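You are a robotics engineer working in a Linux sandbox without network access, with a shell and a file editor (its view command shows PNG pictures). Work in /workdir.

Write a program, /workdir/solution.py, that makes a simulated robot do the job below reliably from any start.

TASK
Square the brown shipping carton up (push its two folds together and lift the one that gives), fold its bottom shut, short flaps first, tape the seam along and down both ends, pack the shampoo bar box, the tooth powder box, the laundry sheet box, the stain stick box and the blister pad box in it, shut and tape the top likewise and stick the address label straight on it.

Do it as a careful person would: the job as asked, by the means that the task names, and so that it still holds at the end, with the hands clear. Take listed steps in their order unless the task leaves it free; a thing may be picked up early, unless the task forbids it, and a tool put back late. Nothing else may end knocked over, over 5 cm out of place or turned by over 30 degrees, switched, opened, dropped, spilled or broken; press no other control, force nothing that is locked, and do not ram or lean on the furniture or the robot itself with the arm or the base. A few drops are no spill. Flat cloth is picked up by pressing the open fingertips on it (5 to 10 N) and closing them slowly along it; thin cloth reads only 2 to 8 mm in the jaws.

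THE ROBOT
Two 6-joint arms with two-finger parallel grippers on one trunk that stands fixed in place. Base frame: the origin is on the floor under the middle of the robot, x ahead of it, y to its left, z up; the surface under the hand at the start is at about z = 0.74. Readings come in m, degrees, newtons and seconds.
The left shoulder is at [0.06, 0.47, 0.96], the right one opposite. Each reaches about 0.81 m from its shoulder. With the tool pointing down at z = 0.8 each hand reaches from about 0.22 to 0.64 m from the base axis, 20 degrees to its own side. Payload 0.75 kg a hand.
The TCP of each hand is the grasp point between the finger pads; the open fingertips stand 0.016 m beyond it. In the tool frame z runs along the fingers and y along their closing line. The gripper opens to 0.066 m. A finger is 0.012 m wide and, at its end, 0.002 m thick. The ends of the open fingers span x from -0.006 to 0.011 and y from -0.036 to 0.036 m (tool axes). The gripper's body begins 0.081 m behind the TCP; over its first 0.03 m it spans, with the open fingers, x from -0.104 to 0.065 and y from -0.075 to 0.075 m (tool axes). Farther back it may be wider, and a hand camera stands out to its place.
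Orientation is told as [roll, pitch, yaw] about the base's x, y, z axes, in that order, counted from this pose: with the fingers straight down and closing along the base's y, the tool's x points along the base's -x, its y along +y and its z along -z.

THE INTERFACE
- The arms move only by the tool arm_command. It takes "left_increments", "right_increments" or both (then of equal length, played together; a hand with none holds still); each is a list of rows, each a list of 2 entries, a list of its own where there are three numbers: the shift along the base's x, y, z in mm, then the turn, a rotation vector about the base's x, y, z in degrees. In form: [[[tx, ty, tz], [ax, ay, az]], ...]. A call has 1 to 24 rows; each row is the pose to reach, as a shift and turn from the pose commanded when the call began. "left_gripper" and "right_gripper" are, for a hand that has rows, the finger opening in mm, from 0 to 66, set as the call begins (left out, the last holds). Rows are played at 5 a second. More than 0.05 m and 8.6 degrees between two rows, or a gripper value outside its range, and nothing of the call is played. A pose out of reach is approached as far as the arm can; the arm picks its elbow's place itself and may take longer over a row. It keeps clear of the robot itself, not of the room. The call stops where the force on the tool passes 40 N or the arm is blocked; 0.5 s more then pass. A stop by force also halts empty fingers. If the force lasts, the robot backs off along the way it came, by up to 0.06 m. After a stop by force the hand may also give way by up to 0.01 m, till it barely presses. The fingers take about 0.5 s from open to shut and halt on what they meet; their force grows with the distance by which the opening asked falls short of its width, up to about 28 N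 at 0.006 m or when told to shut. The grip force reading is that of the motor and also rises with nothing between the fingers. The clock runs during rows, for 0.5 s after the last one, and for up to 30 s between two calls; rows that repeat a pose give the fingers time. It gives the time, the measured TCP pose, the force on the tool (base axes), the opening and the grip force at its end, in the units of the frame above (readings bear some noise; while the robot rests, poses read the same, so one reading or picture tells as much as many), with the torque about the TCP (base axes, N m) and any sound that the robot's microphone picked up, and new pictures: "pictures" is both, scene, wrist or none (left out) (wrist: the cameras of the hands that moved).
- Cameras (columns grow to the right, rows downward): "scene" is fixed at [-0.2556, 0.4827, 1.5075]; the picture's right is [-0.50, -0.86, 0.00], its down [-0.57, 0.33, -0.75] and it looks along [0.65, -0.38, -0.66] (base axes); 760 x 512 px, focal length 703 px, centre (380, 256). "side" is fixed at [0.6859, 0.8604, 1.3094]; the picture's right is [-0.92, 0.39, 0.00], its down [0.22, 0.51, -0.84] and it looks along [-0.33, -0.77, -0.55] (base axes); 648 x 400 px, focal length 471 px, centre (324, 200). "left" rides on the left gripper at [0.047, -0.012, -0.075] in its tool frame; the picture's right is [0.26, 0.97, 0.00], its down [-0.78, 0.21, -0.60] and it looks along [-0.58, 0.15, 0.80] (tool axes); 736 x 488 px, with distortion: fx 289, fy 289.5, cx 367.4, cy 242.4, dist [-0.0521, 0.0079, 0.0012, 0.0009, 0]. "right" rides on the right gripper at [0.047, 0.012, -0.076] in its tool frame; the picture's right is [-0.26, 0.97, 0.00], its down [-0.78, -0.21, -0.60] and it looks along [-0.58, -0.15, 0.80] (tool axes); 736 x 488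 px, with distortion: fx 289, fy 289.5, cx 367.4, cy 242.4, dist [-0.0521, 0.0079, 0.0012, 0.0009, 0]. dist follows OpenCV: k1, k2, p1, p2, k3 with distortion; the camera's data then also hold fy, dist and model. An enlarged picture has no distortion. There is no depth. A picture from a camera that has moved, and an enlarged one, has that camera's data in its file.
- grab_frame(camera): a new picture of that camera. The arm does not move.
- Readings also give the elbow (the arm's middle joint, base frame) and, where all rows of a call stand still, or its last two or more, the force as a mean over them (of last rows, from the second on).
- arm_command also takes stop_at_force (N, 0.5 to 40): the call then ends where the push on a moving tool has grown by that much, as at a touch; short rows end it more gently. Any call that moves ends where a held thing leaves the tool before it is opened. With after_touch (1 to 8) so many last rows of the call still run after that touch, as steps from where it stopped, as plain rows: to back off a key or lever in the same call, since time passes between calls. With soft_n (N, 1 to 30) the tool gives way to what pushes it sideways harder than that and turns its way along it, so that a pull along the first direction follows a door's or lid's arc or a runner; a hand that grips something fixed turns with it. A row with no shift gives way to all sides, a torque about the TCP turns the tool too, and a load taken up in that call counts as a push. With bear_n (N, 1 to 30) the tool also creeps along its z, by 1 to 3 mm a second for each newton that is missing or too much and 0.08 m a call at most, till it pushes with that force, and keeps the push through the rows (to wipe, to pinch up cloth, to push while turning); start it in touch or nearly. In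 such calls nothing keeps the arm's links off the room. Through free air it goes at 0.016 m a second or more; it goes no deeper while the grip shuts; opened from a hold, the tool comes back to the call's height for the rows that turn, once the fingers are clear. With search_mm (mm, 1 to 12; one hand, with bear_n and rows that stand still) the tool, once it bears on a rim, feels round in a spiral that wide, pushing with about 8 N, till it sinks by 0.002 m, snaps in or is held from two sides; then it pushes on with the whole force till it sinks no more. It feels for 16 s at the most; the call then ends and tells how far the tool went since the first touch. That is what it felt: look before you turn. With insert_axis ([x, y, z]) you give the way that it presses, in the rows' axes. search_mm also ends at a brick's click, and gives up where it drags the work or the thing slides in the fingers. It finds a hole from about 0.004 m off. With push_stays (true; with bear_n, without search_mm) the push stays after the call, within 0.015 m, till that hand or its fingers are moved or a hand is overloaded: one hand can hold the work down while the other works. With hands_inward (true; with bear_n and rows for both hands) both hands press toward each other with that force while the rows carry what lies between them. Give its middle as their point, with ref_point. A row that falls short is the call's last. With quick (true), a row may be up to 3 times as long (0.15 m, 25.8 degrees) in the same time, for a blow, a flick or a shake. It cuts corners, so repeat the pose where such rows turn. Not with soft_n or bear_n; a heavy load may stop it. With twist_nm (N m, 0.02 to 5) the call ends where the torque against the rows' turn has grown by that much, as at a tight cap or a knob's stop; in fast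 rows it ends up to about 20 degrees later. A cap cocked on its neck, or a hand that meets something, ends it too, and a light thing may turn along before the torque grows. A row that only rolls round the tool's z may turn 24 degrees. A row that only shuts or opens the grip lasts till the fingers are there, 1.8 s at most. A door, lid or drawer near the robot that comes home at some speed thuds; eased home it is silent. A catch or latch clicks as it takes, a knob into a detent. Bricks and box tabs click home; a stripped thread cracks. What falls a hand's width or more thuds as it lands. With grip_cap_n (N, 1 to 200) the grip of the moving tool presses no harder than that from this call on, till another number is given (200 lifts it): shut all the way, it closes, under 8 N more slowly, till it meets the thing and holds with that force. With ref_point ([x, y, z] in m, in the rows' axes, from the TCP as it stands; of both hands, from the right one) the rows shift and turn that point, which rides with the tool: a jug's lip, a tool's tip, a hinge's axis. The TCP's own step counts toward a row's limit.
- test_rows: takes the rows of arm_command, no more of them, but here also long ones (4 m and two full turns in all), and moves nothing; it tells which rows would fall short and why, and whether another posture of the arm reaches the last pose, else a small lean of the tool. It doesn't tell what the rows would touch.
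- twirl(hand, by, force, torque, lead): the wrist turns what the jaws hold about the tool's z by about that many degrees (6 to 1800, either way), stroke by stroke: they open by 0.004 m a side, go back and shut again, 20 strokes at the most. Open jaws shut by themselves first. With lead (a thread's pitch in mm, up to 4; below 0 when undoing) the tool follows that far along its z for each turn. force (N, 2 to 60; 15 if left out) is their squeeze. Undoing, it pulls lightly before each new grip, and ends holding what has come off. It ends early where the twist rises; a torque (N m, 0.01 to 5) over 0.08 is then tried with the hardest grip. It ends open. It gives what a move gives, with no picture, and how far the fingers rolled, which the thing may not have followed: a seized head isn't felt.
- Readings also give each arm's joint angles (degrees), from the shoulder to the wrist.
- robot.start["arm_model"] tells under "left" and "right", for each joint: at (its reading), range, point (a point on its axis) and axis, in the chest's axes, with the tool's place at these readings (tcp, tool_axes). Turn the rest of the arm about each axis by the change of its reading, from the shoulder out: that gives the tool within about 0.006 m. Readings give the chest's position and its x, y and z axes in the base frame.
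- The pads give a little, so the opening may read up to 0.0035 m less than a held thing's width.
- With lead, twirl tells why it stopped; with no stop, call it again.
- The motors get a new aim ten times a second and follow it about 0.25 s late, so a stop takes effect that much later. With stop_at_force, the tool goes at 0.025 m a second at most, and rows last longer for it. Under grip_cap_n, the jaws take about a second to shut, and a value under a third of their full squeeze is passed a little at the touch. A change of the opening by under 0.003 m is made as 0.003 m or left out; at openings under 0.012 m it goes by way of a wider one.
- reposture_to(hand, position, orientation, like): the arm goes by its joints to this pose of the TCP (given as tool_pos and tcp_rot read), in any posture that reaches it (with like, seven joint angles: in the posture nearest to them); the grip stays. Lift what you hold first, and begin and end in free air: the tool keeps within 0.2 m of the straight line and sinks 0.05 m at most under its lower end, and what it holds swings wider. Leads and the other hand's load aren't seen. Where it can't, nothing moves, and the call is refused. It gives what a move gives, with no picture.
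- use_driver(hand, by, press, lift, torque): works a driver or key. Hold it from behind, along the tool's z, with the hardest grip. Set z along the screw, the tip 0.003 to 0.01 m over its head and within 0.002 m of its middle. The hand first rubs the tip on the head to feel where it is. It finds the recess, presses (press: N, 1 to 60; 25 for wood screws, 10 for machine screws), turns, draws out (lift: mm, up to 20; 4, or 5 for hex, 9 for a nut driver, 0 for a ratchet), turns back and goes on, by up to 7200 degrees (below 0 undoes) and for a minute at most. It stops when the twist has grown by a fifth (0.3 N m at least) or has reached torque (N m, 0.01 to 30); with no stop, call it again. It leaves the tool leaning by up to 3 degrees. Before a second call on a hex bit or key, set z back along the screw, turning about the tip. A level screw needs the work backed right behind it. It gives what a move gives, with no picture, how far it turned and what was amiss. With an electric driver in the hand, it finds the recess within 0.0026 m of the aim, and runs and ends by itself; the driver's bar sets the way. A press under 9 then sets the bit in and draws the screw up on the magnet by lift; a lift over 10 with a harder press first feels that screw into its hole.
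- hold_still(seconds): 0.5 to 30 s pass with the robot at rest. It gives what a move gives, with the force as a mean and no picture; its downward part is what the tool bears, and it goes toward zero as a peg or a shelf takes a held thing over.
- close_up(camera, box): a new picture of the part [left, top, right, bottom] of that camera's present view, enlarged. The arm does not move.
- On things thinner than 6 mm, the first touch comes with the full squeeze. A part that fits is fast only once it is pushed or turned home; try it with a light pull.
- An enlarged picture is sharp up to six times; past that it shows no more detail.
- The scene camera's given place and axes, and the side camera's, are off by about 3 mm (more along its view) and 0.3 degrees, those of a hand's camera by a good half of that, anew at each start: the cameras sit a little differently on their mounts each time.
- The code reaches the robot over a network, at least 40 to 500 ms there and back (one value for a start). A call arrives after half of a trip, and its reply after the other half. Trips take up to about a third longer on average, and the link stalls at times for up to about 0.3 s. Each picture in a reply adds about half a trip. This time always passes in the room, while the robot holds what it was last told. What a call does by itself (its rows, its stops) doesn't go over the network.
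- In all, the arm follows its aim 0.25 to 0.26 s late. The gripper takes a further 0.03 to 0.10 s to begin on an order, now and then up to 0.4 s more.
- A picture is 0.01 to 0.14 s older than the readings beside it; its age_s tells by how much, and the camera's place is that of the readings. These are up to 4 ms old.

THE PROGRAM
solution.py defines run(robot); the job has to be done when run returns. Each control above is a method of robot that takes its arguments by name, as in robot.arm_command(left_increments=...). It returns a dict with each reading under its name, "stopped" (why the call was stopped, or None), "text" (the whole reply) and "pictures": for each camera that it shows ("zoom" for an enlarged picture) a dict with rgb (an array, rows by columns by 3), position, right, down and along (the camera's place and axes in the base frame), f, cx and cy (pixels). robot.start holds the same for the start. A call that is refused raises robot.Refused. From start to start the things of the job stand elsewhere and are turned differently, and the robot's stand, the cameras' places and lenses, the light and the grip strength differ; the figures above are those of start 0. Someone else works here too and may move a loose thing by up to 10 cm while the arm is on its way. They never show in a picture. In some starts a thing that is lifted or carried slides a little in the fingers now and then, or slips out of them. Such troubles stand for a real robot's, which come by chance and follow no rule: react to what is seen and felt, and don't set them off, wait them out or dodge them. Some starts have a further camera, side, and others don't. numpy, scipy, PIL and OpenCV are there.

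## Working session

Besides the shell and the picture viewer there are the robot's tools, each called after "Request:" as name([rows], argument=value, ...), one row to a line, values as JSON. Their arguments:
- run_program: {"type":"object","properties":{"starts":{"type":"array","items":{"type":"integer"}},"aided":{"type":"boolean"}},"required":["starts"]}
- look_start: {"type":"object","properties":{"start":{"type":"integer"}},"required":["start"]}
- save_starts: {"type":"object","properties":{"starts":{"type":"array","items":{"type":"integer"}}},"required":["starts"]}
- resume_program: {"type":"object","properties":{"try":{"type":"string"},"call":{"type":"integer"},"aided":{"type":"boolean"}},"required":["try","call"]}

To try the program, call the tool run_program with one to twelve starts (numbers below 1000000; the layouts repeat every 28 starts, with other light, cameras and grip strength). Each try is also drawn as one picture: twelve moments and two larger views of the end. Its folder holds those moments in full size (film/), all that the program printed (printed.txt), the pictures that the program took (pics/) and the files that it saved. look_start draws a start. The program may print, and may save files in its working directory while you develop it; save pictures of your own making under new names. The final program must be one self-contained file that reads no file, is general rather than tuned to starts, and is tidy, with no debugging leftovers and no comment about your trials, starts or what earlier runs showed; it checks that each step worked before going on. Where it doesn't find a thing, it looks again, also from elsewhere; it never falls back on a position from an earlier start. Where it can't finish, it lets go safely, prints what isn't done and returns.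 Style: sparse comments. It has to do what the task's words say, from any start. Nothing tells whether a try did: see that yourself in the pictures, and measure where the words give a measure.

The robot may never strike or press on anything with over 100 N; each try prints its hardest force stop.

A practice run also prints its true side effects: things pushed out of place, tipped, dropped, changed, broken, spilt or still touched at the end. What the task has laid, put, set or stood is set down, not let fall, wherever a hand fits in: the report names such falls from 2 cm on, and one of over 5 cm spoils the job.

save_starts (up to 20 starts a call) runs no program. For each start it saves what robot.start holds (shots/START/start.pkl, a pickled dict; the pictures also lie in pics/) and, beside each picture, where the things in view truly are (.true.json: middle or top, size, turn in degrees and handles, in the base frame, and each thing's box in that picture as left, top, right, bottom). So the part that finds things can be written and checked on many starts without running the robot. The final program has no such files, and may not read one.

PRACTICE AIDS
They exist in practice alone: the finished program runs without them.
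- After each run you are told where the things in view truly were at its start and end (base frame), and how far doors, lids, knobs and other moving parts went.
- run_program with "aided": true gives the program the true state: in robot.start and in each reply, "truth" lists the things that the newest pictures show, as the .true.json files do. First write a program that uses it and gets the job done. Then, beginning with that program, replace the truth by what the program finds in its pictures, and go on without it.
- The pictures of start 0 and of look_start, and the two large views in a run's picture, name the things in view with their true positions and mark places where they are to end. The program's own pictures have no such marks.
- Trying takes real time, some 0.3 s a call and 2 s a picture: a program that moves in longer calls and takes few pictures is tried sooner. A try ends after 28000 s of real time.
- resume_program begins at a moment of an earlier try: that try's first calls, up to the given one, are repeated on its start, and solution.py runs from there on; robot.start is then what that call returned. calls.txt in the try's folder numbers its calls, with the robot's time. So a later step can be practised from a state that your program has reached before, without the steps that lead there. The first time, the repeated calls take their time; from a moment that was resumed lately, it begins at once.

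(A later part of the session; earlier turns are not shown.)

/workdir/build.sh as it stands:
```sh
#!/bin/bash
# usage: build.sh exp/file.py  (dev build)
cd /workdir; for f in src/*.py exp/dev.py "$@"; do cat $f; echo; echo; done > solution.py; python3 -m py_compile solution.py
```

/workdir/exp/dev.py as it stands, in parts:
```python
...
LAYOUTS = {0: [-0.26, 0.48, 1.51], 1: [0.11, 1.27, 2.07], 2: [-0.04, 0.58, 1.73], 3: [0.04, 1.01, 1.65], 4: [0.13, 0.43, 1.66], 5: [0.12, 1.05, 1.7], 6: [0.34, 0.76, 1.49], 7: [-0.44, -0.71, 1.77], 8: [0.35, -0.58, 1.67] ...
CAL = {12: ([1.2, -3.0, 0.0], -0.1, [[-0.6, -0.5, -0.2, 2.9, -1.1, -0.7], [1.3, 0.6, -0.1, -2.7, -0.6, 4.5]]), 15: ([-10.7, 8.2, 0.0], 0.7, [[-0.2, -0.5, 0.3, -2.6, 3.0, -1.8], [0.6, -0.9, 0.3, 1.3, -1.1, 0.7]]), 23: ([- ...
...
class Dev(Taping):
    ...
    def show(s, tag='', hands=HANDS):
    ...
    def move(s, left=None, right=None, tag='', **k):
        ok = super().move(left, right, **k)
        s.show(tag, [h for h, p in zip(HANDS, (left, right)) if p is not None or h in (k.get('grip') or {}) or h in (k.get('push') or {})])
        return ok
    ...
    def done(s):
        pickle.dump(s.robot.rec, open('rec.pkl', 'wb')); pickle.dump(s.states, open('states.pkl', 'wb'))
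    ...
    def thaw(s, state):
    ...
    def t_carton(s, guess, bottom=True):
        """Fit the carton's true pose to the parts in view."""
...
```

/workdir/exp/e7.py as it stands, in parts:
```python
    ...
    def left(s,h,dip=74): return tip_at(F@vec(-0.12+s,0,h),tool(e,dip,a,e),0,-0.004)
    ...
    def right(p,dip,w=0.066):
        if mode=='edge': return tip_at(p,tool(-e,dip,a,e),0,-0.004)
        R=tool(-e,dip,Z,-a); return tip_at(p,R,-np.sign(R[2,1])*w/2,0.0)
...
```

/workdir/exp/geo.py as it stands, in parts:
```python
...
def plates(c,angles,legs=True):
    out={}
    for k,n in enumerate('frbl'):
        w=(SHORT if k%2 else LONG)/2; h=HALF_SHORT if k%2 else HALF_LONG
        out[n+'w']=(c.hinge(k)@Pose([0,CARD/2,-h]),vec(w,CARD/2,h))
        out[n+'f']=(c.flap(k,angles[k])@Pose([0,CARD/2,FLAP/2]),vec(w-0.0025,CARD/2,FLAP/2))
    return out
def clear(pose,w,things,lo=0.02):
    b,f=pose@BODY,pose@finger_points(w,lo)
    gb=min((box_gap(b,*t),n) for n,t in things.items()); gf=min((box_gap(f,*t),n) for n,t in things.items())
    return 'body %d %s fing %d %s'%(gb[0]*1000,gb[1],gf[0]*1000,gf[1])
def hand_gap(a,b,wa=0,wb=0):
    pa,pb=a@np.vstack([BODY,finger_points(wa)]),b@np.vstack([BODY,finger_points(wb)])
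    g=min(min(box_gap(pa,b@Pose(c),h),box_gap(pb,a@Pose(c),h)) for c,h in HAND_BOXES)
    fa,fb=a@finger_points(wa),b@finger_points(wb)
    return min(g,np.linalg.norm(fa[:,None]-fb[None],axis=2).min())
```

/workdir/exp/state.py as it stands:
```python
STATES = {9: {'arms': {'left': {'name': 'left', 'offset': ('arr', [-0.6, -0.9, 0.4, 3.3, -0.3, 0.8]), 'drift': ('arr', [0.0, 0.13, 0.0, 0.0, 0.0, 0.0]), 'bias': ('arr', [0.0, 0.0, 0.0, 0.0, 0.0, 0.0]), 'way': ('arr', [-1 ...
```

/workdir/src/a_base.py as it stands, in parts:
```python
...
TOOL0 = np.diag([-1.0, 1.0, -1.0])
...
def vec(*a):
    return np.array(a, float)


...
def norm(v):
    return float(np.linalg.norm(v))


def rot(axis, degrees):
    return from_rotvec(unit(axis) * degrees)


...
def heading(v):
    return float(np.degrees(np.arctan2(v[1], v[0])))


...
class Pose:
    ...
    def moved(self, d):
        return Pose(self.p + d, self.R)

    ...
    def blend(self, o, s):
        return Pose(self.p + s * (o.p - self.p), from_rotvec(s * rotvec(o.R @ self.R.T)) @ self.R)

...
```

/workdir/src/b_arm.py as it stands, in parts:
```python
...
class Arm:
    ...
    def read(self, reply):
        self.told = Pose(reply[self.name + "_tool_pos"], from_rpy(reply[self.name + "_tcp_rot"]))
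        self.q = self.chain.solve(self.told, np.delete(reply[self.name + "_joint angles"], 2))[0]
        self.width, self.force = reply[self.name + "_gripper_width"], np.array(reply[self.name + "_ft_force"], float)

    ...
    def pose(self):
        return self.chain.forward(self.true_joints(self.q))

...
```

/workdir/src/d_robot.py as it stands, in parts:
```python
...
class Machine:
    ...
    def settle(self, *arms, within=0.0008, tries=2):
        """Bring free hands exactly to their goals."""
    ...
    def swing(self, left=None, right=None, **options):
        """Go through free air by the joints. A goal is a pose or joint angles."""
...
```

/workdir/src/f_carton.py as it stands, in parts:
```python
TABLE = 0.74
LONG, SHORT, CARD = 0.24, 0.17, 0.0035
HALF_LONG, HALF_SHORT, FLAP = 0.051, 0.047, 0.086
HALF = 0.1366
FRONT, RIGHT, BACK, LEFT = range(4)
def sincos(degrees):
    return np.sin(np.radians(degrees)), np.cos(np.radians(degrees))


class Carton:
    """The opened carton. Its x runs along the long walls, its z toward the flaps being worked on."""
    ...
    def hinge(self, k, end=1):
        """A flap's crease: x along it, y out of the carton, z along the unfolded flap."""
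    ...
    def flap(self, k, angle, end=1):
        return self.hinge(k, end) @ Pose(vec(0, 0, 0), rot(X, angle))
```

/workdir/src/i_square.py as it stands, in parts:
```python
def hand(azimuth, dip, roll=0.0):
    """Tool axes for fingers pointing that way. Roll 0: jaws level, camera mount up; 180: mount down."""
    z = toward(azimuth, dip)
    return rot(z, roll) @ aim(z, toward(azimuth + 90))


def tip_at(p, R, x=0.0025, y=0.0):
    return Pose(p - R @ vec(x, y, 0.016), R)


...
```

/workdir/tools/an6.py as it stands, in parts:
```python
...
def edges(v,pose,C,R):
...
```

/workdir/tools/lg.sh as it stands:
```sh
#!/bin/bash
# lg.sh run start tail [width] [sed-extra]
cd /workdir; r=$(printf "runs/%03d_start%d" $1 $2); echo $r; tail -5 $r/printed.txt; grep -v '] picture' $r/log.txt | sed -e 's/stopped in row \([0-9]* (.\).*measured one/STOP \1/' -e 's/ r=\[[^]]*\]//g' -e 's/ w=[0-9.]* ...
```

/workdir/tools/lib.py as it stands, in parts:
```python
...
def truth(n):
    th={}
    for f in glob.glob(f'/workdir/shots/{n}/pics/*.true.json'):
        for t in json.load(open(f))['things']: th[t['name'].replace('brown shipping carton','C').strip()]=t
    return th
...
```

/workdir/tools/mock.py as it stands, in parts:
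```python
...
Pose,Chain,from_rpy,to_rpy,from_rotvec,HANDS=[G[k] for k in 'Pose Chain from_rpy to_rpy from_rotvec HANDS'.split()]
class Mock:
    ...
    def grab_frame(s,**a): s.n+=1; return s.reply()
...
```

Request:
resume_program(try="035_start9", call=35, aided=true)

```text
start 9: the program ran to its end; ended at 106 s after 26 calls; force stops 0; side effects: wj carton left bottom is still touched; wj carton back bottom is still touched; wj carton front bottom is still touched; picture: runs/039_start9/film.png
truly, at the start (base frame, m): brown shipping carton middle [0.447, 0.091, 0.742], turned -94.0 degrees; shampoo bar box middle [0.374, 0.376, 0.757], turned -178.0 degrees; brown shipping carton inside top [0.402, 0.095, 0.828], turned -94.0 degrees; tooth powder box middle [0.51, 0.356, 0.758], turned -23.0 degrees; laundry sheet box middle [0.598, 0.466, 0.755], turned 5.0 degrees; stain stick box middle [0.545, 0.561, 0.756], turned -170.0 degrees; blister pad box middle [0.732, 0.308, 0.753], turned -6.0 degrees; address label middle [0.538, -0.456, 0.815], turned -97.0 degrees; brown shipping carton back bottom flap middle [0.34, -0.071, 0.752], turned to 0.0 degrees (shut 90.0, open 0.0); brown shipping carton right bottom flap middle [0.341, -0.106, 0.745], turned to -0.0 degrees (shut 90.0, open 0.0); brown shipping carton front bottom flap middle [0.353, 0.098, 0.742], turned to 0.0 degrees (shut 90.0, open 0.0); brown shipping carton back wall middle [0.434, -0.078, 0.752], turned to 178.0 degrees (shut 90.0, open 0.0); brown shipping carton left bottom flap middle [0.36, 0.133, 0.749], turned to 0.0 degrees (shut 90.0, open 0.0); brown shipping carton left wall middle [0.449, 0.126, 0.749], turned to 2.0 degrees (shut 90.0, open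 0.0); brown shipping carton back top flap middle [0.527, -0.085, 0.752], turned to 0.0 degrees (shut 90.0, open 0.0); brown shipping carton front top flap middle [0.54, 0.084, 0.742], turned to 0.0 degrees (shut 90.0, open 0.0)
truly, at the end (base frame, m): brown shipping carton middle [0.357, 0.034, 0.87], turned -137.0 degrees; shampoo bar box middle [0.374, 0.376, 0.757], turned -178.0 degrees; tooth powder box middle [0.51, 0.356, 0.758], turned -23.0 degrees; laundry sheet box middle [0.598, 0.466, 0.755], turned 5.0 degrees; stain stick box middle [0.545, 0.561, 0.756], turned -170.0 degrees; blister pad box middle [0.732, 0.308, 0.753], turned -6.0 degrees; address label middle [0.538, -0.456, 0.815], turned -97.0 degrees; brown shipping carton front bottom flap middle [0.343, 0.05, 0.961], turned to -4.7 degrees (shut 90.0, open 0.0); brown shipping carton back bottom flap middle [0.456, -0.088, 0.995], turned to -6.0 degrees (shut 90.0, open 0.0); brown shipping carton left bottom flap middle [0.461, 0.033, 0.944], turned to 72.1 degrees (shut 90.0, open 0.0); brown shipping carton right bottom flap middle [0.342, -0.081, 0.953], turned to 61.3 degrees (shut 90.0, open 0.0); brown shipping carton back wall middle [0.464, -0.098, 0.903], turned to 93.7 degrees (shut 90.0, open 0.0); brown shipping carton left wall middle [0.5, 0.05, 0.886], turned to 86.4 degrees (shut 90.0, open 0.0); brown shipping carton right wall middle [0.321, -0.114, 0.887], turned to 86.3 degrees (shut 90.0, open 0.0); brown shipping carton front top flap middle [0.351, 0.04, 0.78], turned to -34.2 degrees (shut 90.0, open 0.0); brown shipping carton left top flap middle [0.512, 0.037, 0.797], turned to 0.1 degrees (shut 90.0, open 0.0)
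truly, parts that move: brown shipping carton back bottom flap turns from 90 (shut) to 0 (open) degrees: 0 at the start, -8.6 to 9 on the way, -6 at the end; brown shipping carton right bottom flap turns from 90 (shut) to 0 (open) degrees: -0 at the start, -0 to 111.4 on the way, 61.3 at the end; brown shipping carton front bottom flap turns from 90 (shut) to 0 (open) degrees: 0 at the start, -5.3 to 10.3 on the way, -4.7 at the end; brown shipping carton back wall turns from 90 (shut) to 0 (open) degrees: 178 at the start, 87.9 to 178 on the way, 93.7 at the end; brown shipping carton left bottom flap turns from 90 (shut) to 0 (open) degrees: 0 at the start, 0 to 108.7 on the way, 72.1 at the end; brown shipping carton left wall turns from 90 (shut) to 0 (open) degrees: 2 at the start, 2 to 92.1 on the way, 86.4 at the end; brown shipping carton back top flap turns from 90 (shut) to 0 (open) degrees: 0 at the start, 0 to 0 on the way, 0 at the end; brown shipping carton front top flap turns from 90 (shut) to 0 (open) degrees: 0 at the start, -34.2 to 0.6 on the way, -34.2 at the end
```

```bash
cd /workdir && tools/lg.sh 39 9 70 260
```

```text
runs/039_start9
carton [390.2, -0.9, 876.1] yaw -89.7 z [-0. -0. 1.] th 73.4 parts 10 res 0.7 lw=73.4 C=[307, 23, 876]/-90/90
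[41] t=71.0 | l [384 134 1071] d=[-0.4 0.5 4.5] F=[-1 1 -4] | r [389 -140 1067] d=[-0.2 0.4 0.5] F=[8 5 2] # lw=73.4 C=[307 23 876]/-90/90
[42] t=72.6 | l [384 134 1008] d=[-0.7 0.2 0.7] F=[1 -1 2] | r [387 -139 1007] d=[-1.6 2.0 0.4] F=[0 0 2] # lw=73.4 C=[307 23 876]/-90/90
[43] t=73.5 | r [390 -142 1005] d=[1.3 -1.5 -1.3] F=[-4 -3 -1] # lw=73.4 C=[307 23 876]/-90/90
[44] short 12 t=75.2 | l [379 110 1007] d=[2.0 4.8 0.2] F=[-7 8 -1] | r [401 -117 1007] d=[4.4 -5.1 0.3] F=[-5 -7 -1] # lbf=5.6 lw=73.4 rbf=7.0 C=[309 22 876]/-89/90
[45] short 30 t=76.6 | l [384 93 1004] d=[7.6 8.3 2.2] F=[-5 10 2] | r [408 -104 1003] d=[10.9 -11.2 1.8] F=[-6 -10 0] # bbf=-2.7 fbf=-1.7 lbf=18.0 lw=77.9 rbf=22.3 C=[312 13 876]/-89/90
[46] short 60 t=78.3 | l [387 64 984] d=[6.4 5.8 4.3] F=[-6 10 2] | r [404 -77 984] d=[11.8 -10.6 4.0] F=[-4 -8 3] # bbf=-2.4 fbf=-2.1 lbf=51.1 lw=85.5 rbf=53.0 C=[311 4 876]/-91/90
[47] short 135 t=82.1 | l [382 56 930] d=[0.3 -8.9 28.0] F=[4 -6 15] | r [396 -65 927] d=[4.8 7.1 24.8] F=[5 7 13] # bbf=0.8 fbf=-0.8 lbf=108.7 lw=87.8 rbf=111.4 C=[305 3 876]/-91/90
[48] off t=84.4 | l [381 54 1043] d=[-0.3 0.9 3.1] F=[0 0 -4] | r [394 -62 1040] d=[2.1 -2.0 0.4] F=[2 2 -3] # bbf=0.8 lbf=60.1 lw=87.8 rbf=61.4 C=[307 3 876]/-92/90
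carton [393.3, -2.8, 875.8] yaw -91.6 z [-0. 0. 1.] th 87.8 parts 10 res 1.2 bbf=0.8 lbf=60.1 lw=87.8 rbf=61.4 C=[307, 3, 876]/-92/90
[51] t=89.3 | l [320 74 1055] d=[0.2 -0.9 1.1] F=[7 -6 1] | r [459 -86 1056] d=[-0.8 -0.4 1.5] F=[-7 -4 -2] # bbf=0.8 lbf=60.1 lw=87.8 rbf=61.4 C=[307 3 876]/-92/90
[52] short 97 t=92.0 | l [320 68 955] d=[1.1 -0.5 4.3] F=[2 0 6] | r [462 -79 959] d=[2.3 -0.7 8.6] F=[0 -3 9] # bbf=0.9 ftf=0.6 lbf=93.3 lw=87.8 rbf=88.6 C=[309 3 876]/-92/90
[53] long 20 t=93.9 | l [329 73 957] d=[-4.1 -2.7 4.3] F=[-4 2 -2] | r [449 -88 958] d=[3.1 -1.3 4.4] F=[10 5 0] # bbf=7.8 fbf=7.7 lbf=94.4 lw=89.7 rbf=94.6 C=[306 11 876]/-99/90
[54] long 42 t=95.5 | l [341 68 958] d=[-12.8 -5.4 -0.5] F=[-12 9 2] | r [444 -99 959] d=[18.4 -14.7 -0.1] F=[13 1 -3] # bbf=9.0 fbf=10.3 ftf=-1.7 lbf=94.4 lw=92.1 rbf=94.4 C=[312 10 876]/-106/90
[55] out t=97.4 STOP 4 (r | l [346 60 978] d=[-0.0 -0.0 -0.0] F=[1 0 0] | r [451 -110 982] d=[-0.0 -0.0 -0.0] F=[2 -1 0] # bbf=3.8 fbf=3.3 ftf=-0.8 lbf=72.2 lw=90.8 rbf=73.3 C=[321 4 887]/-108/89
[56] long 90 t=101.6 | l [385 68 968] d=[-5.1 -5.4 18.3] F=[-8 10 25] | r [428 -108 968] d=[39.7 -24.0 17.2] F=[11 -10 19] # bbf=5.5 fbf=-0.9 ftf=-2.3 lbf=64.2 lw=89.9 rbf=65.6 C=[350 43 876]/-132/90
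[57] astride t=102.9 | l [385 71 966] d=[-6.7 -6.4 18.5] F=[-14 14 22] # bbf=5.8 fbf=-5.3 ftf=-2.7 lbf=67.8 lw=90.0 rbf=65.6 C=[350 42 876]/-132/90
[58] hold t=104.8 | l [386 71 962] d=[-6.2 -7.2 15.2] F=[-3 1 23] | r [399 -133 1002] d=[11.8 -8.6 -9.0] F=[8 2 -9] # bbf=-8.6 fbf=-4.6 ftf=-33.9 lbf=71.9 lw=86.3 rbf=61.3 C=[356 35 870]/-138/79
carton [410.6, -32.0, 885.7] yaw -137.4 z [-0.12 0.14 0.98] th 86.3 parts 10 res 1.5 bbf=-6.0 fbf=-4.7 ftf=-34.2 lbf=72.1 lw=86.3 rbf=61.3 C=[357, 34, 870]/-137/79
```

```bash
cd /workdir && cat exp/geo.py; head -c 1500 tools/d_twist.py
```

```text
HAND_BOXES=[((0,0,-0.1055),(0.03,0.075,0.0245)),((-0.067,0,-0.11),(0.037,0.028,0.029)),((0.047,0,-0.098),(0.018,0.03,0.017)),((0,0,-0.175),(0.03,0.035,0.045))]
def box_points(c,h,step=0.015):
    g=np.stack(np.meshgrid(*[np.linspace(-a,a,int(2*a/step)+2) for a in h]),-1).reshape(-1,3)
    return g[(np.abs(np.abs(g)-h)<1e-9).any(1)]+c
BODY=np.vstack([box_points(*b) for b in HAND_BOXES])
def finger_points(w,lo=0.0):
    out=[]
    for s in(1,-1):
        for t in np.arange(lo,0.098,0.008):
            for x in(-0.0025-0.3*min(t,0.05),0.0025,0.0075+0.3*min(t,0.05)):
                for y in(w/2+0.05*t,w/2+0.002+0.36*min(t,0.07)): out.append((x,s*y,0.016-t))
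    return np.array(out)
def box_gap(points,pose,half):
    q=np.abs(pose.inv()@points)-half
    return (np.linalg.norm(np.maximum(q,0),axis=1)+np.minimum(q.max(1),0)).min()
def plates(c,angles,legs=True):
    out={}
    for k,n in enumerate('frbl'):
        w=(SHORT if k%2 else LONG)/2; h=HALF_SHORT if k%2 else HALF_LONG
        out[n+'w']=(c.hinge(k)@Pose([0,CARD/2,-h]),vec(w,CARD/2,h))
        out[n+'f']=(c.flap(k,angles[k])@Pose([0,CARD/2,FLAP/2]),vec(w-0.0025,CARD/2,FLAP/2))
    return out
def clear(pose,w,things,lo=0.02):
    b,f=pose@BODY,pose@finger_points(w,lo)
    gb=min((box_gap(b,*t),n) for n,t in things.items()); gf=min((box_gap(f,*t),n) for n,t in things.items())
    return 'body %d %s fing %d %s'%(gb[0]*1000,gb[1],gf[0]*1000,gf[1])
def hand_gap(a,b,wa=0,wb=0):
    pa,pb=a@np.vstack([BODY,finger_points(wa)]),b@np.vstack([BODY,finger_points(wb)])
    g=min(min(box_gap(pa,b@Pose(c),h),box_gap(pb,a@Pose(c),h)) for c,h in HAND_BOXES)
    fa,fb=a@finger_points(wa),b@finger_points(wb)
    return min(g,np.linalg.norm(fa[:,None]-fb[None],axis=2).min())
exec(open('/workdir/tools/lib.py').read()); exec(open('/workdir/exp/geo.py').read())
st=start(0); CH={h:Arm(h,st).chain for h in HANDS}
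def fork(c,k,end,phi,z,y=CARD/2,x=0.068,dip=33,roll=180):
    return c.flap(k,phi)@tip_at(vec(end*x,y,z),hand(90+90*end,dip,roll),-0.0025 if roll else 0.0075)
def run(h,poses):
    best=None
    for b in(0,1):
        q,m=CH[h].solve(poses[0])
        if b: q=q.copy(); q[3]=wrap(q[3]+180); q[5]=wrap(q[5]+180); q[4]*=-1
        Q=[];M=[]
        for P in poses: q,m=CH[h].solve(P,q); Q.append(q); M.append(m)
        Q=np.array(Q); r=(min(min(M),np.abs(Q[:,4]).min()),b,np.round(Q[[0,-1]][:,3:]).astype(int).tolist())
        if best is None or r[0]>best[0]: best=r
    return '%4d%s %s'%(best[0],'*' if best[1] else ' ',best[2])
if __name__=='__main__':
  for H in(HALF,0.0545):
    for yaw in(-104,-90,-75,-60,-45):
        c=Carton(Pose([0.39,-0.03,TABLE+H],rot(Z,yaw)))
        for end,ks in((-1,(BACK,FRONT)),(1,(FRONT,BACK))):
            print(H,yaw,end,end=' ')
            for h,k in zip(HANDS,ks):
                for roll in(180,0):
                    print('|',h[0],roll,run(h,[fork(c,k,end,0,z,roll=roll) for z in(0.11,0.05)]+[fork(c,k,end,p,np.interp(p,[25,70],[-0.008,0.03]),roll=roll) for p in np.linspace(0,70,8)]).replace(', ',' '),end=' ')
            print()
```

```bash
cd /workdir && cat > src/j_fold.py <<'EOF'
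def on_short_flaps(carton, angle, out=0.0, up=0.0):
    """Each hand's lower pad against a short flap."""
    return [tip_at(carton.flap(k, angle) @ vec(0, CARD + out, 0.062) + up * Z, hand(heading(-carton.hinge(k).R[:, 1]), 62, 90), y=-0.016)
            for k in (LEFT, RIGHT)]


def round_long_flaps(carton, angle, depth, side=0.0):
    """Each hand's jaws round one end of a long flap, the inner finger over the short flap."""
    return [carton.flap(k, angle) @ tip_at(vec(-0.068, CARD / 2 + side, depth), hand(0, 33, 180), -0.0025) for k in (BACK, FRONT)]


def on_long_flaps(carton, angle, out=0.0, up=0.0):
    return [tip_at(carton.flap(k, angle) @ vec(-0.008, CARD + out + 0.003 * sincos(angle)[1], 0.066) + up * Z, hand(carton.yaw + turn, 50))
            for k, turn in ((BACK, -15), (FRONT, 165))]


def astride_seam(carton, along, up=0.0):
    return tip_at(carton.pose @ vec(along, 0, HALF_LONG + CARD + up), hand(carton.yaw, 42), 0.0075)


class Folding(Squaring):
    def both(self, poses, **options):
        return self.move(*zip(*poses), **options)

    def fold_short(self, tube):
        for arm in self.arms.values():
            arm.point = vec(0.0025, 0, 0.016)
        at = lambda angle, **where: on_short_flaps(Carton(tube.pose, np.interp(angle, [15, 60], [tube.corner, 88])), angle, **where)
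        self.swing(*at(0, out=0.016, up=0.06), grip={"left": 32, "right": 32})
        self.move(*at(0, out=0.016), speed=0.08)
        self.both([at(angle) for angle in (0, 15, 30, 45, 60)], speed=0.04, tag='short 60')
        self.both([at(angle) for angle in (80, 100, 115)], speed=0.06, rest=5, tag='short 115')
        self.both([at(90), at(60), at(60, up=0.09)], speed=0.1, tag='off')

    def break_long(self, carton):
        """Hold the short flaps down and bend the long ones in over their edges."""
        at = lambda *key: round_long_flaps(carton, *key)
        self.swing(*at(0, 0.11, -0.008), grip={"left": 50, "right": 50})
        self.settle(self.left, self.right, within=0.002, tries=1)
        self.both([at(0, 0.04, -0.008), at(0, -0.01, -0.008)], speed=0.08, tag='down')
        self.move(*at(0, -0.01), grip={"left": 9, "right": 9}, speed=0.02, rest=2, tag='narrow')
        self.both([at(20, -0.008), at(40, -0.002)], turn=20, tag='twist 40')
        self.both([at(55, 0.018)], turn=20, speed=0.04, tag='twist 55')
        self.both([at(70, 0.032)], turn=20, speed=0.04, rest=12, tag='twist 70')
        self.both([at(36, 0.036)], turn=30, tag='back')
        self.both([at(36, 0.115)], grip={"left": 20, "right": 20}, speed=0.08, tag='out')

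    def shut_long(self, carton):
        """Push the long flaps down. The left hand stays on the seam."""
        at = lambda angle, **where: on_long_flaps(carton, angle, **where)
        self.swing(*at(28, out=0.018, up=0.08), grip={"left": 0, "right": 0})
        self.move(*at(28, out=0.018), speed=0.1)
        self.both([at(angle) for angle in (28, 42, 56)], speed=0.05, tag='long 56')
        self.both([at(angle) for angle in (68, 80, 93)], speed=0.05, tag='long 93')
        self.left.point = vec(0.0075, 0, 0.016)
        self.move([astride_seam(carton, *key) for key in ((-0.04, 0.006), (-0.08, 0.006), (-0.08, 0))], grip={"left": 50}, speed=0.05, tag='astride')
        self.move(push={"left": -16 * Z})
        self.move(right=self.right.goal.moved(0.08 * Z + 0.04 * carton.pose.R[:, 0]), tag='hold')
EOF
cat > exp/e23.py <<'EOF'
def run(robot):
    d=Dev(robot); L,Rt=d.left,d.right
    try:
        n=min(LAYOUTS,key=lambda k:norm(d.fixed['scene'].pose.p-LAYOUTS[k]))
        d.err=(vec(*CAL[n][0])/1000,0)
        if not d.mock: d.thaw(STATES[n])
        c=d.t_carton(Carton(Pose([0.39,0,TABLE+HALF],rot(Z,-90)),73))
        d.fold_short(c); c=d.t_carton(Carton(c.pose,88))
        if not d.mock and min(d.truth['C %s bottom flap'%k]['now'] for k in('left','right'))<50: return
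        d.break_long(c); c=d.t_carton(c)
        if not d.mock and min(d.truth['C %s bottom flap'%k]['now'] for k in('front','back'))<18: return
        d.shut_long(c)
        d.swing(right=Pose([0.4,-0.3,1.0],TOOL0),grip={'right':66}); d.robot.grab_frame(camera='right'); d.keep['c']=d.t_carton(c).pose; d.show()
    finally: d.done()
EOF
./build.sh exp/state.py exp/e23.py && python tools/mock.py 9 && python - <<'EOF'
exec(open('/workdir/tools/lib.py').read()); exec(open('/workdir/exp/geo.py').read())
c=Carton(Pose([0.39,0,TABLE+HALF],rot(Z,-90)))
for psi,z,act in ((0,-0.01,0),(20,-0.008,10),(40,-0.002,28),(55,0.018,44),(70,0.032,60),(36,0.036,36)):
    a,b=round_long_flaps(c,psi,z); P=plates(c,[act,90,act,90])
    print(psi,[ (n,clear(a,0.009,{n:P[n]},0.0)) for n in('lw','lf','bf','ff')],round(hand_gap(a,b),3))
for phi in(28,56,93):
    a,b=on_long_flaps(c,phi); print(phi,clear(a,0,plates(c,[phi,90,phi,90])),round(hand_gap(a,b),3))
print(hand_gap(astride_seam(c,-0.04,0.006),b,0.05))
EOF
```

```text
call 18 row 2 left ['limit 0 q=[ 37.  49.  14.  39.  95. -52.]']
start 9 calls 26 t 66
0 [('lw', 'body 47 lw fing 8 lw'), ('lf', 'body 48 lf fing -1 lf'), ('bf', 'body 5 bf fing 3 bf'), ('ff', 'body 97 ff fing 140 ff')] 0.211
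20 [('lw', 'body 33 lw fing 4 lw'), ('lf', 'body 34 lf fing -1 lf'), ('bf', 'body 7 bf fing -1 bf'), ('ff', 'body 69 ff fing 110 ff')] 0.21
40 [('lw', 'body 17 lw fing 0 lw'), ('lf', 'body 17 lf fing 0 lf'), ('bf', 'body 8 bf fing -1 bf'), ('ff', 'body 34 ff fing 74 ff')] 0.2
55 [('lw', 'body 8 lw fing 4 lw'), ('lf', 'body 11 lf fing 0 lf'), ('bf', 'body 19 bf fing -1 bf'), ('ff', 'body -1 ff fing 39 ff')] 0.177
70 [('lw', 'body 8 lw fing 0 lw'), ('lf', 'body 11 lf fing -1 lf'), ('bf', 'body 27 bf fing -1 bf'), ('ff', 'body 1 ff fing 9 ff')] 0.156
36 [('lw', 'body 40 lw fing 31 lw'), ('lf', 'body 41 lf fing 26 lf'), ('bf', 'body 29 bf fing 2 bf'), ('ff', 'body 14 ff fing 35 ff')] 0.172
28 body 21 bf fing 3 bf 0.055
56 body 30 bf fing 6 bf 0.004
93 body 30 bf fing 7 bf -0.008
0.026700436527501707
```

```bash
cd /workdir && python - <<'EOF'
s=open('src/j_fold.py').read()
s=s.replace("tip_at(vec(-0.068, CARD / 2 + side, depth)","tip_at(vec(np.interp(angle, [40, 55], [-0.068, -0.076]), CARD / 2 + side, depth)")
s=s.replace("vec(-0.008, CARD + out + 0.003 * sincos(angle)[1], 0.066) + up * Z, hand(carton.yaw + turn, 50))","vec(-0.012, CARD + out + 0.003 * sincos(angle)[1], 0.066) + up * Z, hand(carton.yaw + turn, 47, 180))")
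s=s.replace("((BACK, -15), (FRONT, 165))","((BACK, -8), (FRONT, 172))")
s=s.replace("hand(carton.yaw, 42), 0.0075)","hand(carton.yaw, 47, 180), -0.0025)").replace("self.left.point = vec(0.0075, 0, 0.016)","self.left.point = vec(-0.0025, 0, 0.016)")
s=s.replace("at(28, out=0.018, up=0.08)","at(28, out=0.018, up=0.05)")
open('src/j_fold.py','w').write(s)
EOF
./build.sh exp/state.py exp/e23.py && python tools/mock.py 9 && python - <<'EOF'
exec(open('/workdir/tools/lib.py').read()); exec(open('/workdir/exp/geo.py').read())
c=Carton(Pose([0.39,0,TABLE+HALF],rot(Z,-90)))
for psi,z,act in ((55,0.018,44),(70,0.032,60)):
    a,b=round_long_flaps(c,psi,z); P=plates(c,[act,90,act,90])
    print(psi,[ (n,clear(a,0.009,{n:P[n]},0.0)) for n in('lw','lf','bf','ff')],round(hand_gap(a,b),3))
for phi in(28,56,93):
    a,b=on_long_flaps(c,phi); print(phi,clear(a,0,plates(c,[phi,90,phi,90])),round(hand_gap(a,b),3))
print(hand_gap(astride_seam(c,-0.04,0.006),b,0.05))
P=plates(c,[33,88,33,88])
p0=round_long_flaps(c,36,0.115); p1=on_long_flaps(c,28,0.018,0.05)
for s in np.linspace(0,1,5): a,b=[u.blend(v,s) for u,v in zip(p0,p1)]; print(clear(a,0.01,P,0),round(hand_gap(a,b),3))
EOF
```

```text
start 9 calls 25 t 62
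55 [('lw', 'body 16 lw fing 4 lw'), ('lf', 'body 19 lf fing 1 lf'), ('bf', 'body 26 bf fing -1 bf'), ('ff', 'body 3 ff fing 43 ff')] 0.189
70 [('lw', 'body 16 lw fing 0 lw'), ('lf', 'body 19 lf fing 0 lf'), ('bf', 'body 34 bf fing -1 bf'), ('ff', 'body 3 ff fing 13 ff')] 0.17
28 body 15 bf fing 0 bf 0.098
56 body 21 bf fing 4 bf 0.062
93 body 19 bf fing 6 bf 0.037
0.04306417540170494
body 45 ff fing 29 bf 0.127
body 42 ff fing 25 bf 0.112
body 54 ff fing 28 bf 0.111
body 57 bf fing 37 bf 0.118
body 65 bf fing 50 bf 0.121
```

Request:
resume_program(try="035_start9", call=35, aided=true)

```text
start 9: the program ran to its end; ended at 127 s after 34 calls; force stops 1, the hardest at 46 N; side effects: none; picture: runs/040_start9/film.png
truly, at the start (base frame, m): brown shipping carton middle [0.447, 0.091, 0.742], turned -94.0 degrees; shampoo bar box middle [0.374, 0.376, 0.757], turned -178.0 degrees; brown shipping carton inside top [0.402, 0.095, 0.828], turned -94.0 degrees; tooth powder box middle [0.51, 0.356, 0.758], turned -23.0 degrees; laundry sheet box middle [0.598, 0.466, 0.755], turned 5.0 degrees; stain stick box middle [0.545, 0.561, 0.756], turned -170.0 degrees; blister pad box middle [0.732, 0.308, 0.753], turned -6.0 degrees; address label middle [0.538, -0.456, 0.815], turned -97.0 degrees; brown shipping carton back bottom flap middle [0.34, -0.071, 0.752], turned to 0.0 degrees (shut 90.0, open 0.0); brown shipping carton right bottom flap middle [0.341, -0.106, 0.745], turned to -0.0 degrees (shut 90.0, open 0.0); brown shipping carton front bottom flap middle [0.353, 0.098, 0.742], turned to 0.0 degrees (shut 90.0, open 0.0); brown shipping carton back wall middle [0.434, -0.078, 0.752], turned to 178.0 degrees (shut 90.0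, open 0.0); brown shipping carton left bottom flap middle [0.36, 0.133, 0.749], turned to 0.0 degrees (shut 90.0, open 0.0); brown shipping carton left wall middle [0.449, 0.126, 0.749], turned to 2.0 degrees (shut 90.0, open 0.0); brown shipping carton back top flap middle [0.527, -0.085, 0.752], turned to 0.0 degrees (shut 90.0, open 0.0); brown shipping carton front top flap middle [0.54, 0.084, 0.742], turned to 0.0 degrees (shut 90.0, open 0.0)
truly, at the end (base frame, m): brown shipping carton middle [0.292, 0.019, 0.876], turned -79.0 degrees; shampoo bar box middle [0.374, 0.376, 0.757], turned -178.0 degrees; tooth powder box middle [0.51, 0.356, 0.758], turned -23.0 degrees; laundry sheet box middle [0.598, 0.466, 0.755], turned 5.0 degrees; stain stick box middle [0.545, 0.561, 0.756], turned -170.0 degrees; blister pad box middle [0.732, 0.308, 0.753], turned -6.0 degrees; address label middle [0.538, -0.456, 0.815], turned -97.0 degrees; brown shipping carton back bottom flap middle [0.456, 0.05, 0.97], turned to 9.1 degrees (shut 90.0, open 0.0); brown shipping carton left bottom flap middle [0.361, 0.115, 0.937], turned to 70.8 degrees (shut 90.0, open 0.0); brown shipping carton back wall middle [0.462, 0.051, 0.876], turned to 90.7 degrees (shut 90.0, open 0.0); brown shipping carton left wall middle [0.353, 0.155, 0.876], turned to 89.3 degrees (shut 90.0, open 0.0); brown shipping carton right bottom flap middle [0.393, -0.043, 0.931], turned to 79.0 degrees (shut 90.0, open 0.0); brown shipping carton front bottom flap middle [0.29, 0.019, 0.97], turned to -1.7 degrees (shut 90.0, open 0.0); brown shipping carton back top flap middle [0.461, 0.051, 0.783], turned to 1.5 degrees (shut 90.0, open 0.0); brown shipping carton left top flap middle [0.353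, 0.155, 0.787], turned to -0.0 degrees (shut 90.0, open 0.0); brown shipping carton right wall middle [0.401, -0.084, 0.876], turned to 89.3 degrees (shut 90.0, open 0.0)
truly, parts that move: brown shipping carton back bottom flap turns from 90 (shut) to 0 (open) degrees: 0 at the start, -3.9 to 43.5 on the way, 9.1 at the end; brown shipping carton right bottom flap turns from 90 (shut) to 0 (open) degrees: -0 at the start, -0 to 105.7 on the way, 79 at the end; brown shipping carton front bottom flap turns from 90 (shut) to 0 (open) degrees: 0 at the start, -24.2 to 44.1 on the way, -1.7 at the end; brown shipping carton back wall turns from 90 (shut) to 0 (open) degrees: 178 at the start, 90.1 to 178 on the way, 90.7 at the end; brown shipping carton left bottom flap turns from 90 (shut) to 0 (open) degrees: 0 at the start, 0 to 103.5 on the way, 70.8 at the end; brown shipping carton left wall turns from 90 (shut) to 0 (open) degrees: 2 at the start, 2 to 89.9 on the way, 89.3 at the end; brown shipping carton back top flap turns from 90 (shut) to 0 (open) degrees: 0 at the start, -0.5 to 1.5 on the way, 1.5 at the end; brown shipping carton front top flap turns from 90 (shut) to 0 (open) degrees: 0 at the start, -0.9 to 1.8 on the way, -0.2 at the end
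```

```bash
cd /workdir && tools/lg.sh 40 9 70 260
```

```text
runs/040_start9
carton [390.2, -0.9, 876.1] yaw -89.7 z [-0. -0. 1.] th 73.4 parts 10 res 0.7 lw=73.4 C=[307, 23, 876]/-90/90
[41] t=70.9 | l [387 130 1069] d=[-0.2 0.4 1.9] F=[2 -1 -3] | r [385 -136 1066] d=[-0.8 0.5 -0.0] F=[8 5 2] # lw=73.4 C=[307 23 876]/-90/90
[42] t=72.6 | l [386 130 1008] d=[-0.9 0.2 0.6] F=[1 -1 2] | r [385 -135 1008] d=[-0.6 1.4 1.0] F=[0 -1 2] # lw=73.4 C=[307 23 876]/-90/90
[43] short 60 t=75.7 | l [391 67 983] d=[9.5 8.8 3.8] F=[3 3 7] | r [401 -73 984] d=[9.8 -7.5 5.3] F=[-6 -10 3] # bbf=-3.9 fbf=-4.0 lbf=53.2 lw=84.5 rbf=52.8 C=[313 9 876]/-90/90
[44] short 115 t=78.6 | l [390 54 934] d=[8.5 2.0 12.2] F=[5 0 17] | r [398 -58 932] d=[6.4 1.0 10.3] F=[1 1 12] # bbf=-1.5 fbf=-1.6 lbf=103.5 lw=87.8 rbf=105.7 C=[310 7 876]/-91/90
[45] off t=81.2 | l [382 58 1070] d=[0.2 -0.2 0.9] F=[-6 7 -4] | r [391 -66 1066] d=[0.1 -0.6 -2.6] F=[-6 -5 -3] # bbf=-1.5 fbf=-1.4 lbf=55.8 lw=87.5 rbf=56.8 C=[307 5 876]/-91/90
carton [393.5, 0.3, 875.9] yaw -90.9 z [-0. 0. 1.] th 87.5 parts 10 res 1.1 bbf=-1.5 fbf=-1.4 lbf=55.8 lw=87.5 rbf=56.8 C=[307, 5, 876]/-91/90
[49] t=90.6 | l [470 73 1047] d=[0.0 0.4 -0.9] F=[2 -1 3] | r [311 -77 1048] d=[1.0 -0.2 0.8] F=[7 5 -1] # bbf=-1.5 fbf=-1.4 lbf=55.8 lw=87.5 rbf=56.8 C=[307 5 876]/-91/90
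[50] down t=93.1 | l [471 72 932] d=[1.0 -1.2 4.6] F=[1 0 6] | r [312 -76 930] d=[1.9 1.3 2.6] F=[1 2 5] # bbf=-1.5 fbf=-1.4 ftf=1.8 lbf=94.1 lw=87.8 rbf=95.8 C=[307 5 876]/-91/90
[51] narrow t=94.8 | l [479 72 932] d=[1.5 -1.1 4.0] F=[-8 4 4] | r [304 -76 932] d=[2.5 1.4 3.8] F=[5 5 0] # bbf=-0.6 fbf=-0.8 lbf=93.0 lw=87.8 rbf=93.4 C=[308 5 876]/-90/90
[52] twist 40 t=98.2 | l [473 74 945] d=[1.4 1.4 9.8] F=[3 1 4] | r [315 -78 943] d=[7.1 -0.5 7.8] F=[-2 -2 10] # bbf=23.9 fbf=23.6 ftf=-0.9 lbf=88.3 lw=87.7 rbf=90.9 C=[311 2 876]/-88/90
[53] twist 55 t=100.3 | l [451 80 949] d=[-2.8 -1.5 4.5] F=[3 -3 0] | r [327 -83 949] d=[1.3 2.2 4.0] F=[-5 -2 6] # bbf=37.9 fbf=37.7 ftf=-0.5 lbf=88.6 lw=87.8 rbf=88.6 C=[307 -7 876]/-83/90
[54] twist 70 t=102.1 STOP 6 (l | l [445 87 952] d=[-0.0 -0.0 -0.0] F=[-3 1 5] | r [346 -84 956] d=[-0.0 -0.0 -0.0] F=[5 3 2] # bbf=43.5 fbf=44.1 ftf=-0.5 lbf=88.9 lw=87.7 rbf=88.7 C=[314 -12 877]/-78/89
[55] back t=104.3 STOP 3 (r | l [449 84 954] d=[-0.0 -0.0 -0.0] F=[0 0 0] | r [339 -85 957] d=[-0.0 -0.0 -0.0] F=[-1 -2 0] # bbf=31.8 btf=-0.5 fbf=31.4 ftf=-0.5 lbf=87.6 lw=88.5 rbf=87.7 C=[313 -15 877]/-77/90
[56] out t=106.8 | l [429 95 1029] d=[25.6 20.7 -0.5] F=[8 2 -4] | r [361 -73 1027] d=[-14.9 5.3 -2.9] F=[-3 -2 -5] # bbf=23.5 btf=-0.5 fbf=23.5 lbf=83.6 lw=89.9 rbf=83.7 C=[332 -28 930]/-66/86
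carton [411.2, 7.9, 935.5] yaw -66.4 z [-0.11 0.08 0.99] th 89.9 parts 11 res 2.0 bbf=23.9 btf=-0.5 fbf=23.9 lbf=83.7 lw=89.9 rbf=83.8 C=[332, -27, 930]/-66/86
[59] t=109.6 | l [468 83 1118] d=[12.7 13.6 -0.5] F=[-6 10 -4] | r [334 -41 1104] d=[-0.3 -2.3 -7.8] F=[1 -2 -6] # bbf=12.4 btf=-0.5 fbf=3.8 lbf=73.8 lw=88.8 rbf=83.6 C=[311 35 1007]/-80/94
[60] t=111.2 | l [467 83 1071] d=[12.4 13.7 2.5] F=[4 2 4] | r [332 -40 1055] d=[-1.9 -1.6 -6.2] F=[-2 -4 1] # bbf=11.7 btf=-0.5 fbf=3.9 lbf=72.6 lw=88.7 rbf=83.7 C=[311 36 958]/-80/94
[61] long 56 t=113.2 STOP 6 (l | l [480 109 1044] d=[-0.0 -0.0 -0.0] F=[-5 3 -2] | r [358 -25 1023] d=[-0.0 -0.0 -0.0] F=[3 2 0] # bbf=11.5 btf=-0.5 fbf=3.9 lbf=72.7 lw=88.7 rbf=83.7 C=[334 48 925]/-74/92
[62] long 93 t=115.9 STOP 10 (l | l [484 113 1029] d=[-0.0 -0.0 -0.0] F=[-5 4 -4] | r [366 -26 1009] d=[-0.0 -0.0 -0.0] F=[-2 -1 -2] # bbf=11.3 btf=-0.5 fbf=4.1 lbf=72.5 lw=88.8 rbf=83.2 C=[340 46 911]/-72/92
[63] astride t=119.3 STOP 14 (l | l [442 108 1013] d=[-0.0 -0.0 -0.0] F=[-6 4 -2] # bbf=11.5 btf=-0.5 fbf=4.2 lbf=72.6 lw=88.8 rbf=83.2 C=[323 41 902]/-68/92
[64] t=121.3 | l [444 115 993] d=[1.9 6.4 -19.6] F=[2 0 3] # bbf=11.5 btf=-0.5 fbf=4.1 lbf=72.6 lw=88.8 rbf=83.2 C=[322 32 897]/-68/94
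[65] hold t=122.9 | r [357 -54 1078] d=[-24.8 8.3 -15.6] F=[0 5 -6] # bbf=10.4 btf=-0.5 fbf=-24.2 lbf=72.6 lw=89.2 rbf=80.8 C=[301 -11 981]/-64/123
[66] t=126.2 | r [390 -300 990] d=[-9.7 0.2 -9.9] F=[7 5 1] # bbf=9.1 btf=1.5 fbf=-1.7 lbf=70.8 lw=89.3 rbf=79.0 C=[292 19 876]/-79/90
carton [377.0, 35.3, 875.8] yaw -78.7 z [-0. -0. 1.] th 89.3 parts 10 res 1.8 bbf=9.1 btf=1.5 fbf=-1.7 lbf=70.8 lw=89.3 rbf=79.0 C=[292, 19, 876]/-79/90
[69] t=126.2 | l [439 111 990] d=[-2.7 2.9 -22.6] F=[-1 0 2] | r [390 -300 990] d=[-9.7 0.2 -9.9] F=[7 5 1] # bbf=9.1 btf=1.5 fbf=-1.7 lbf=70.8 lw=89.3 rbf=79.0 C=[292 19 876]/-79/90
```

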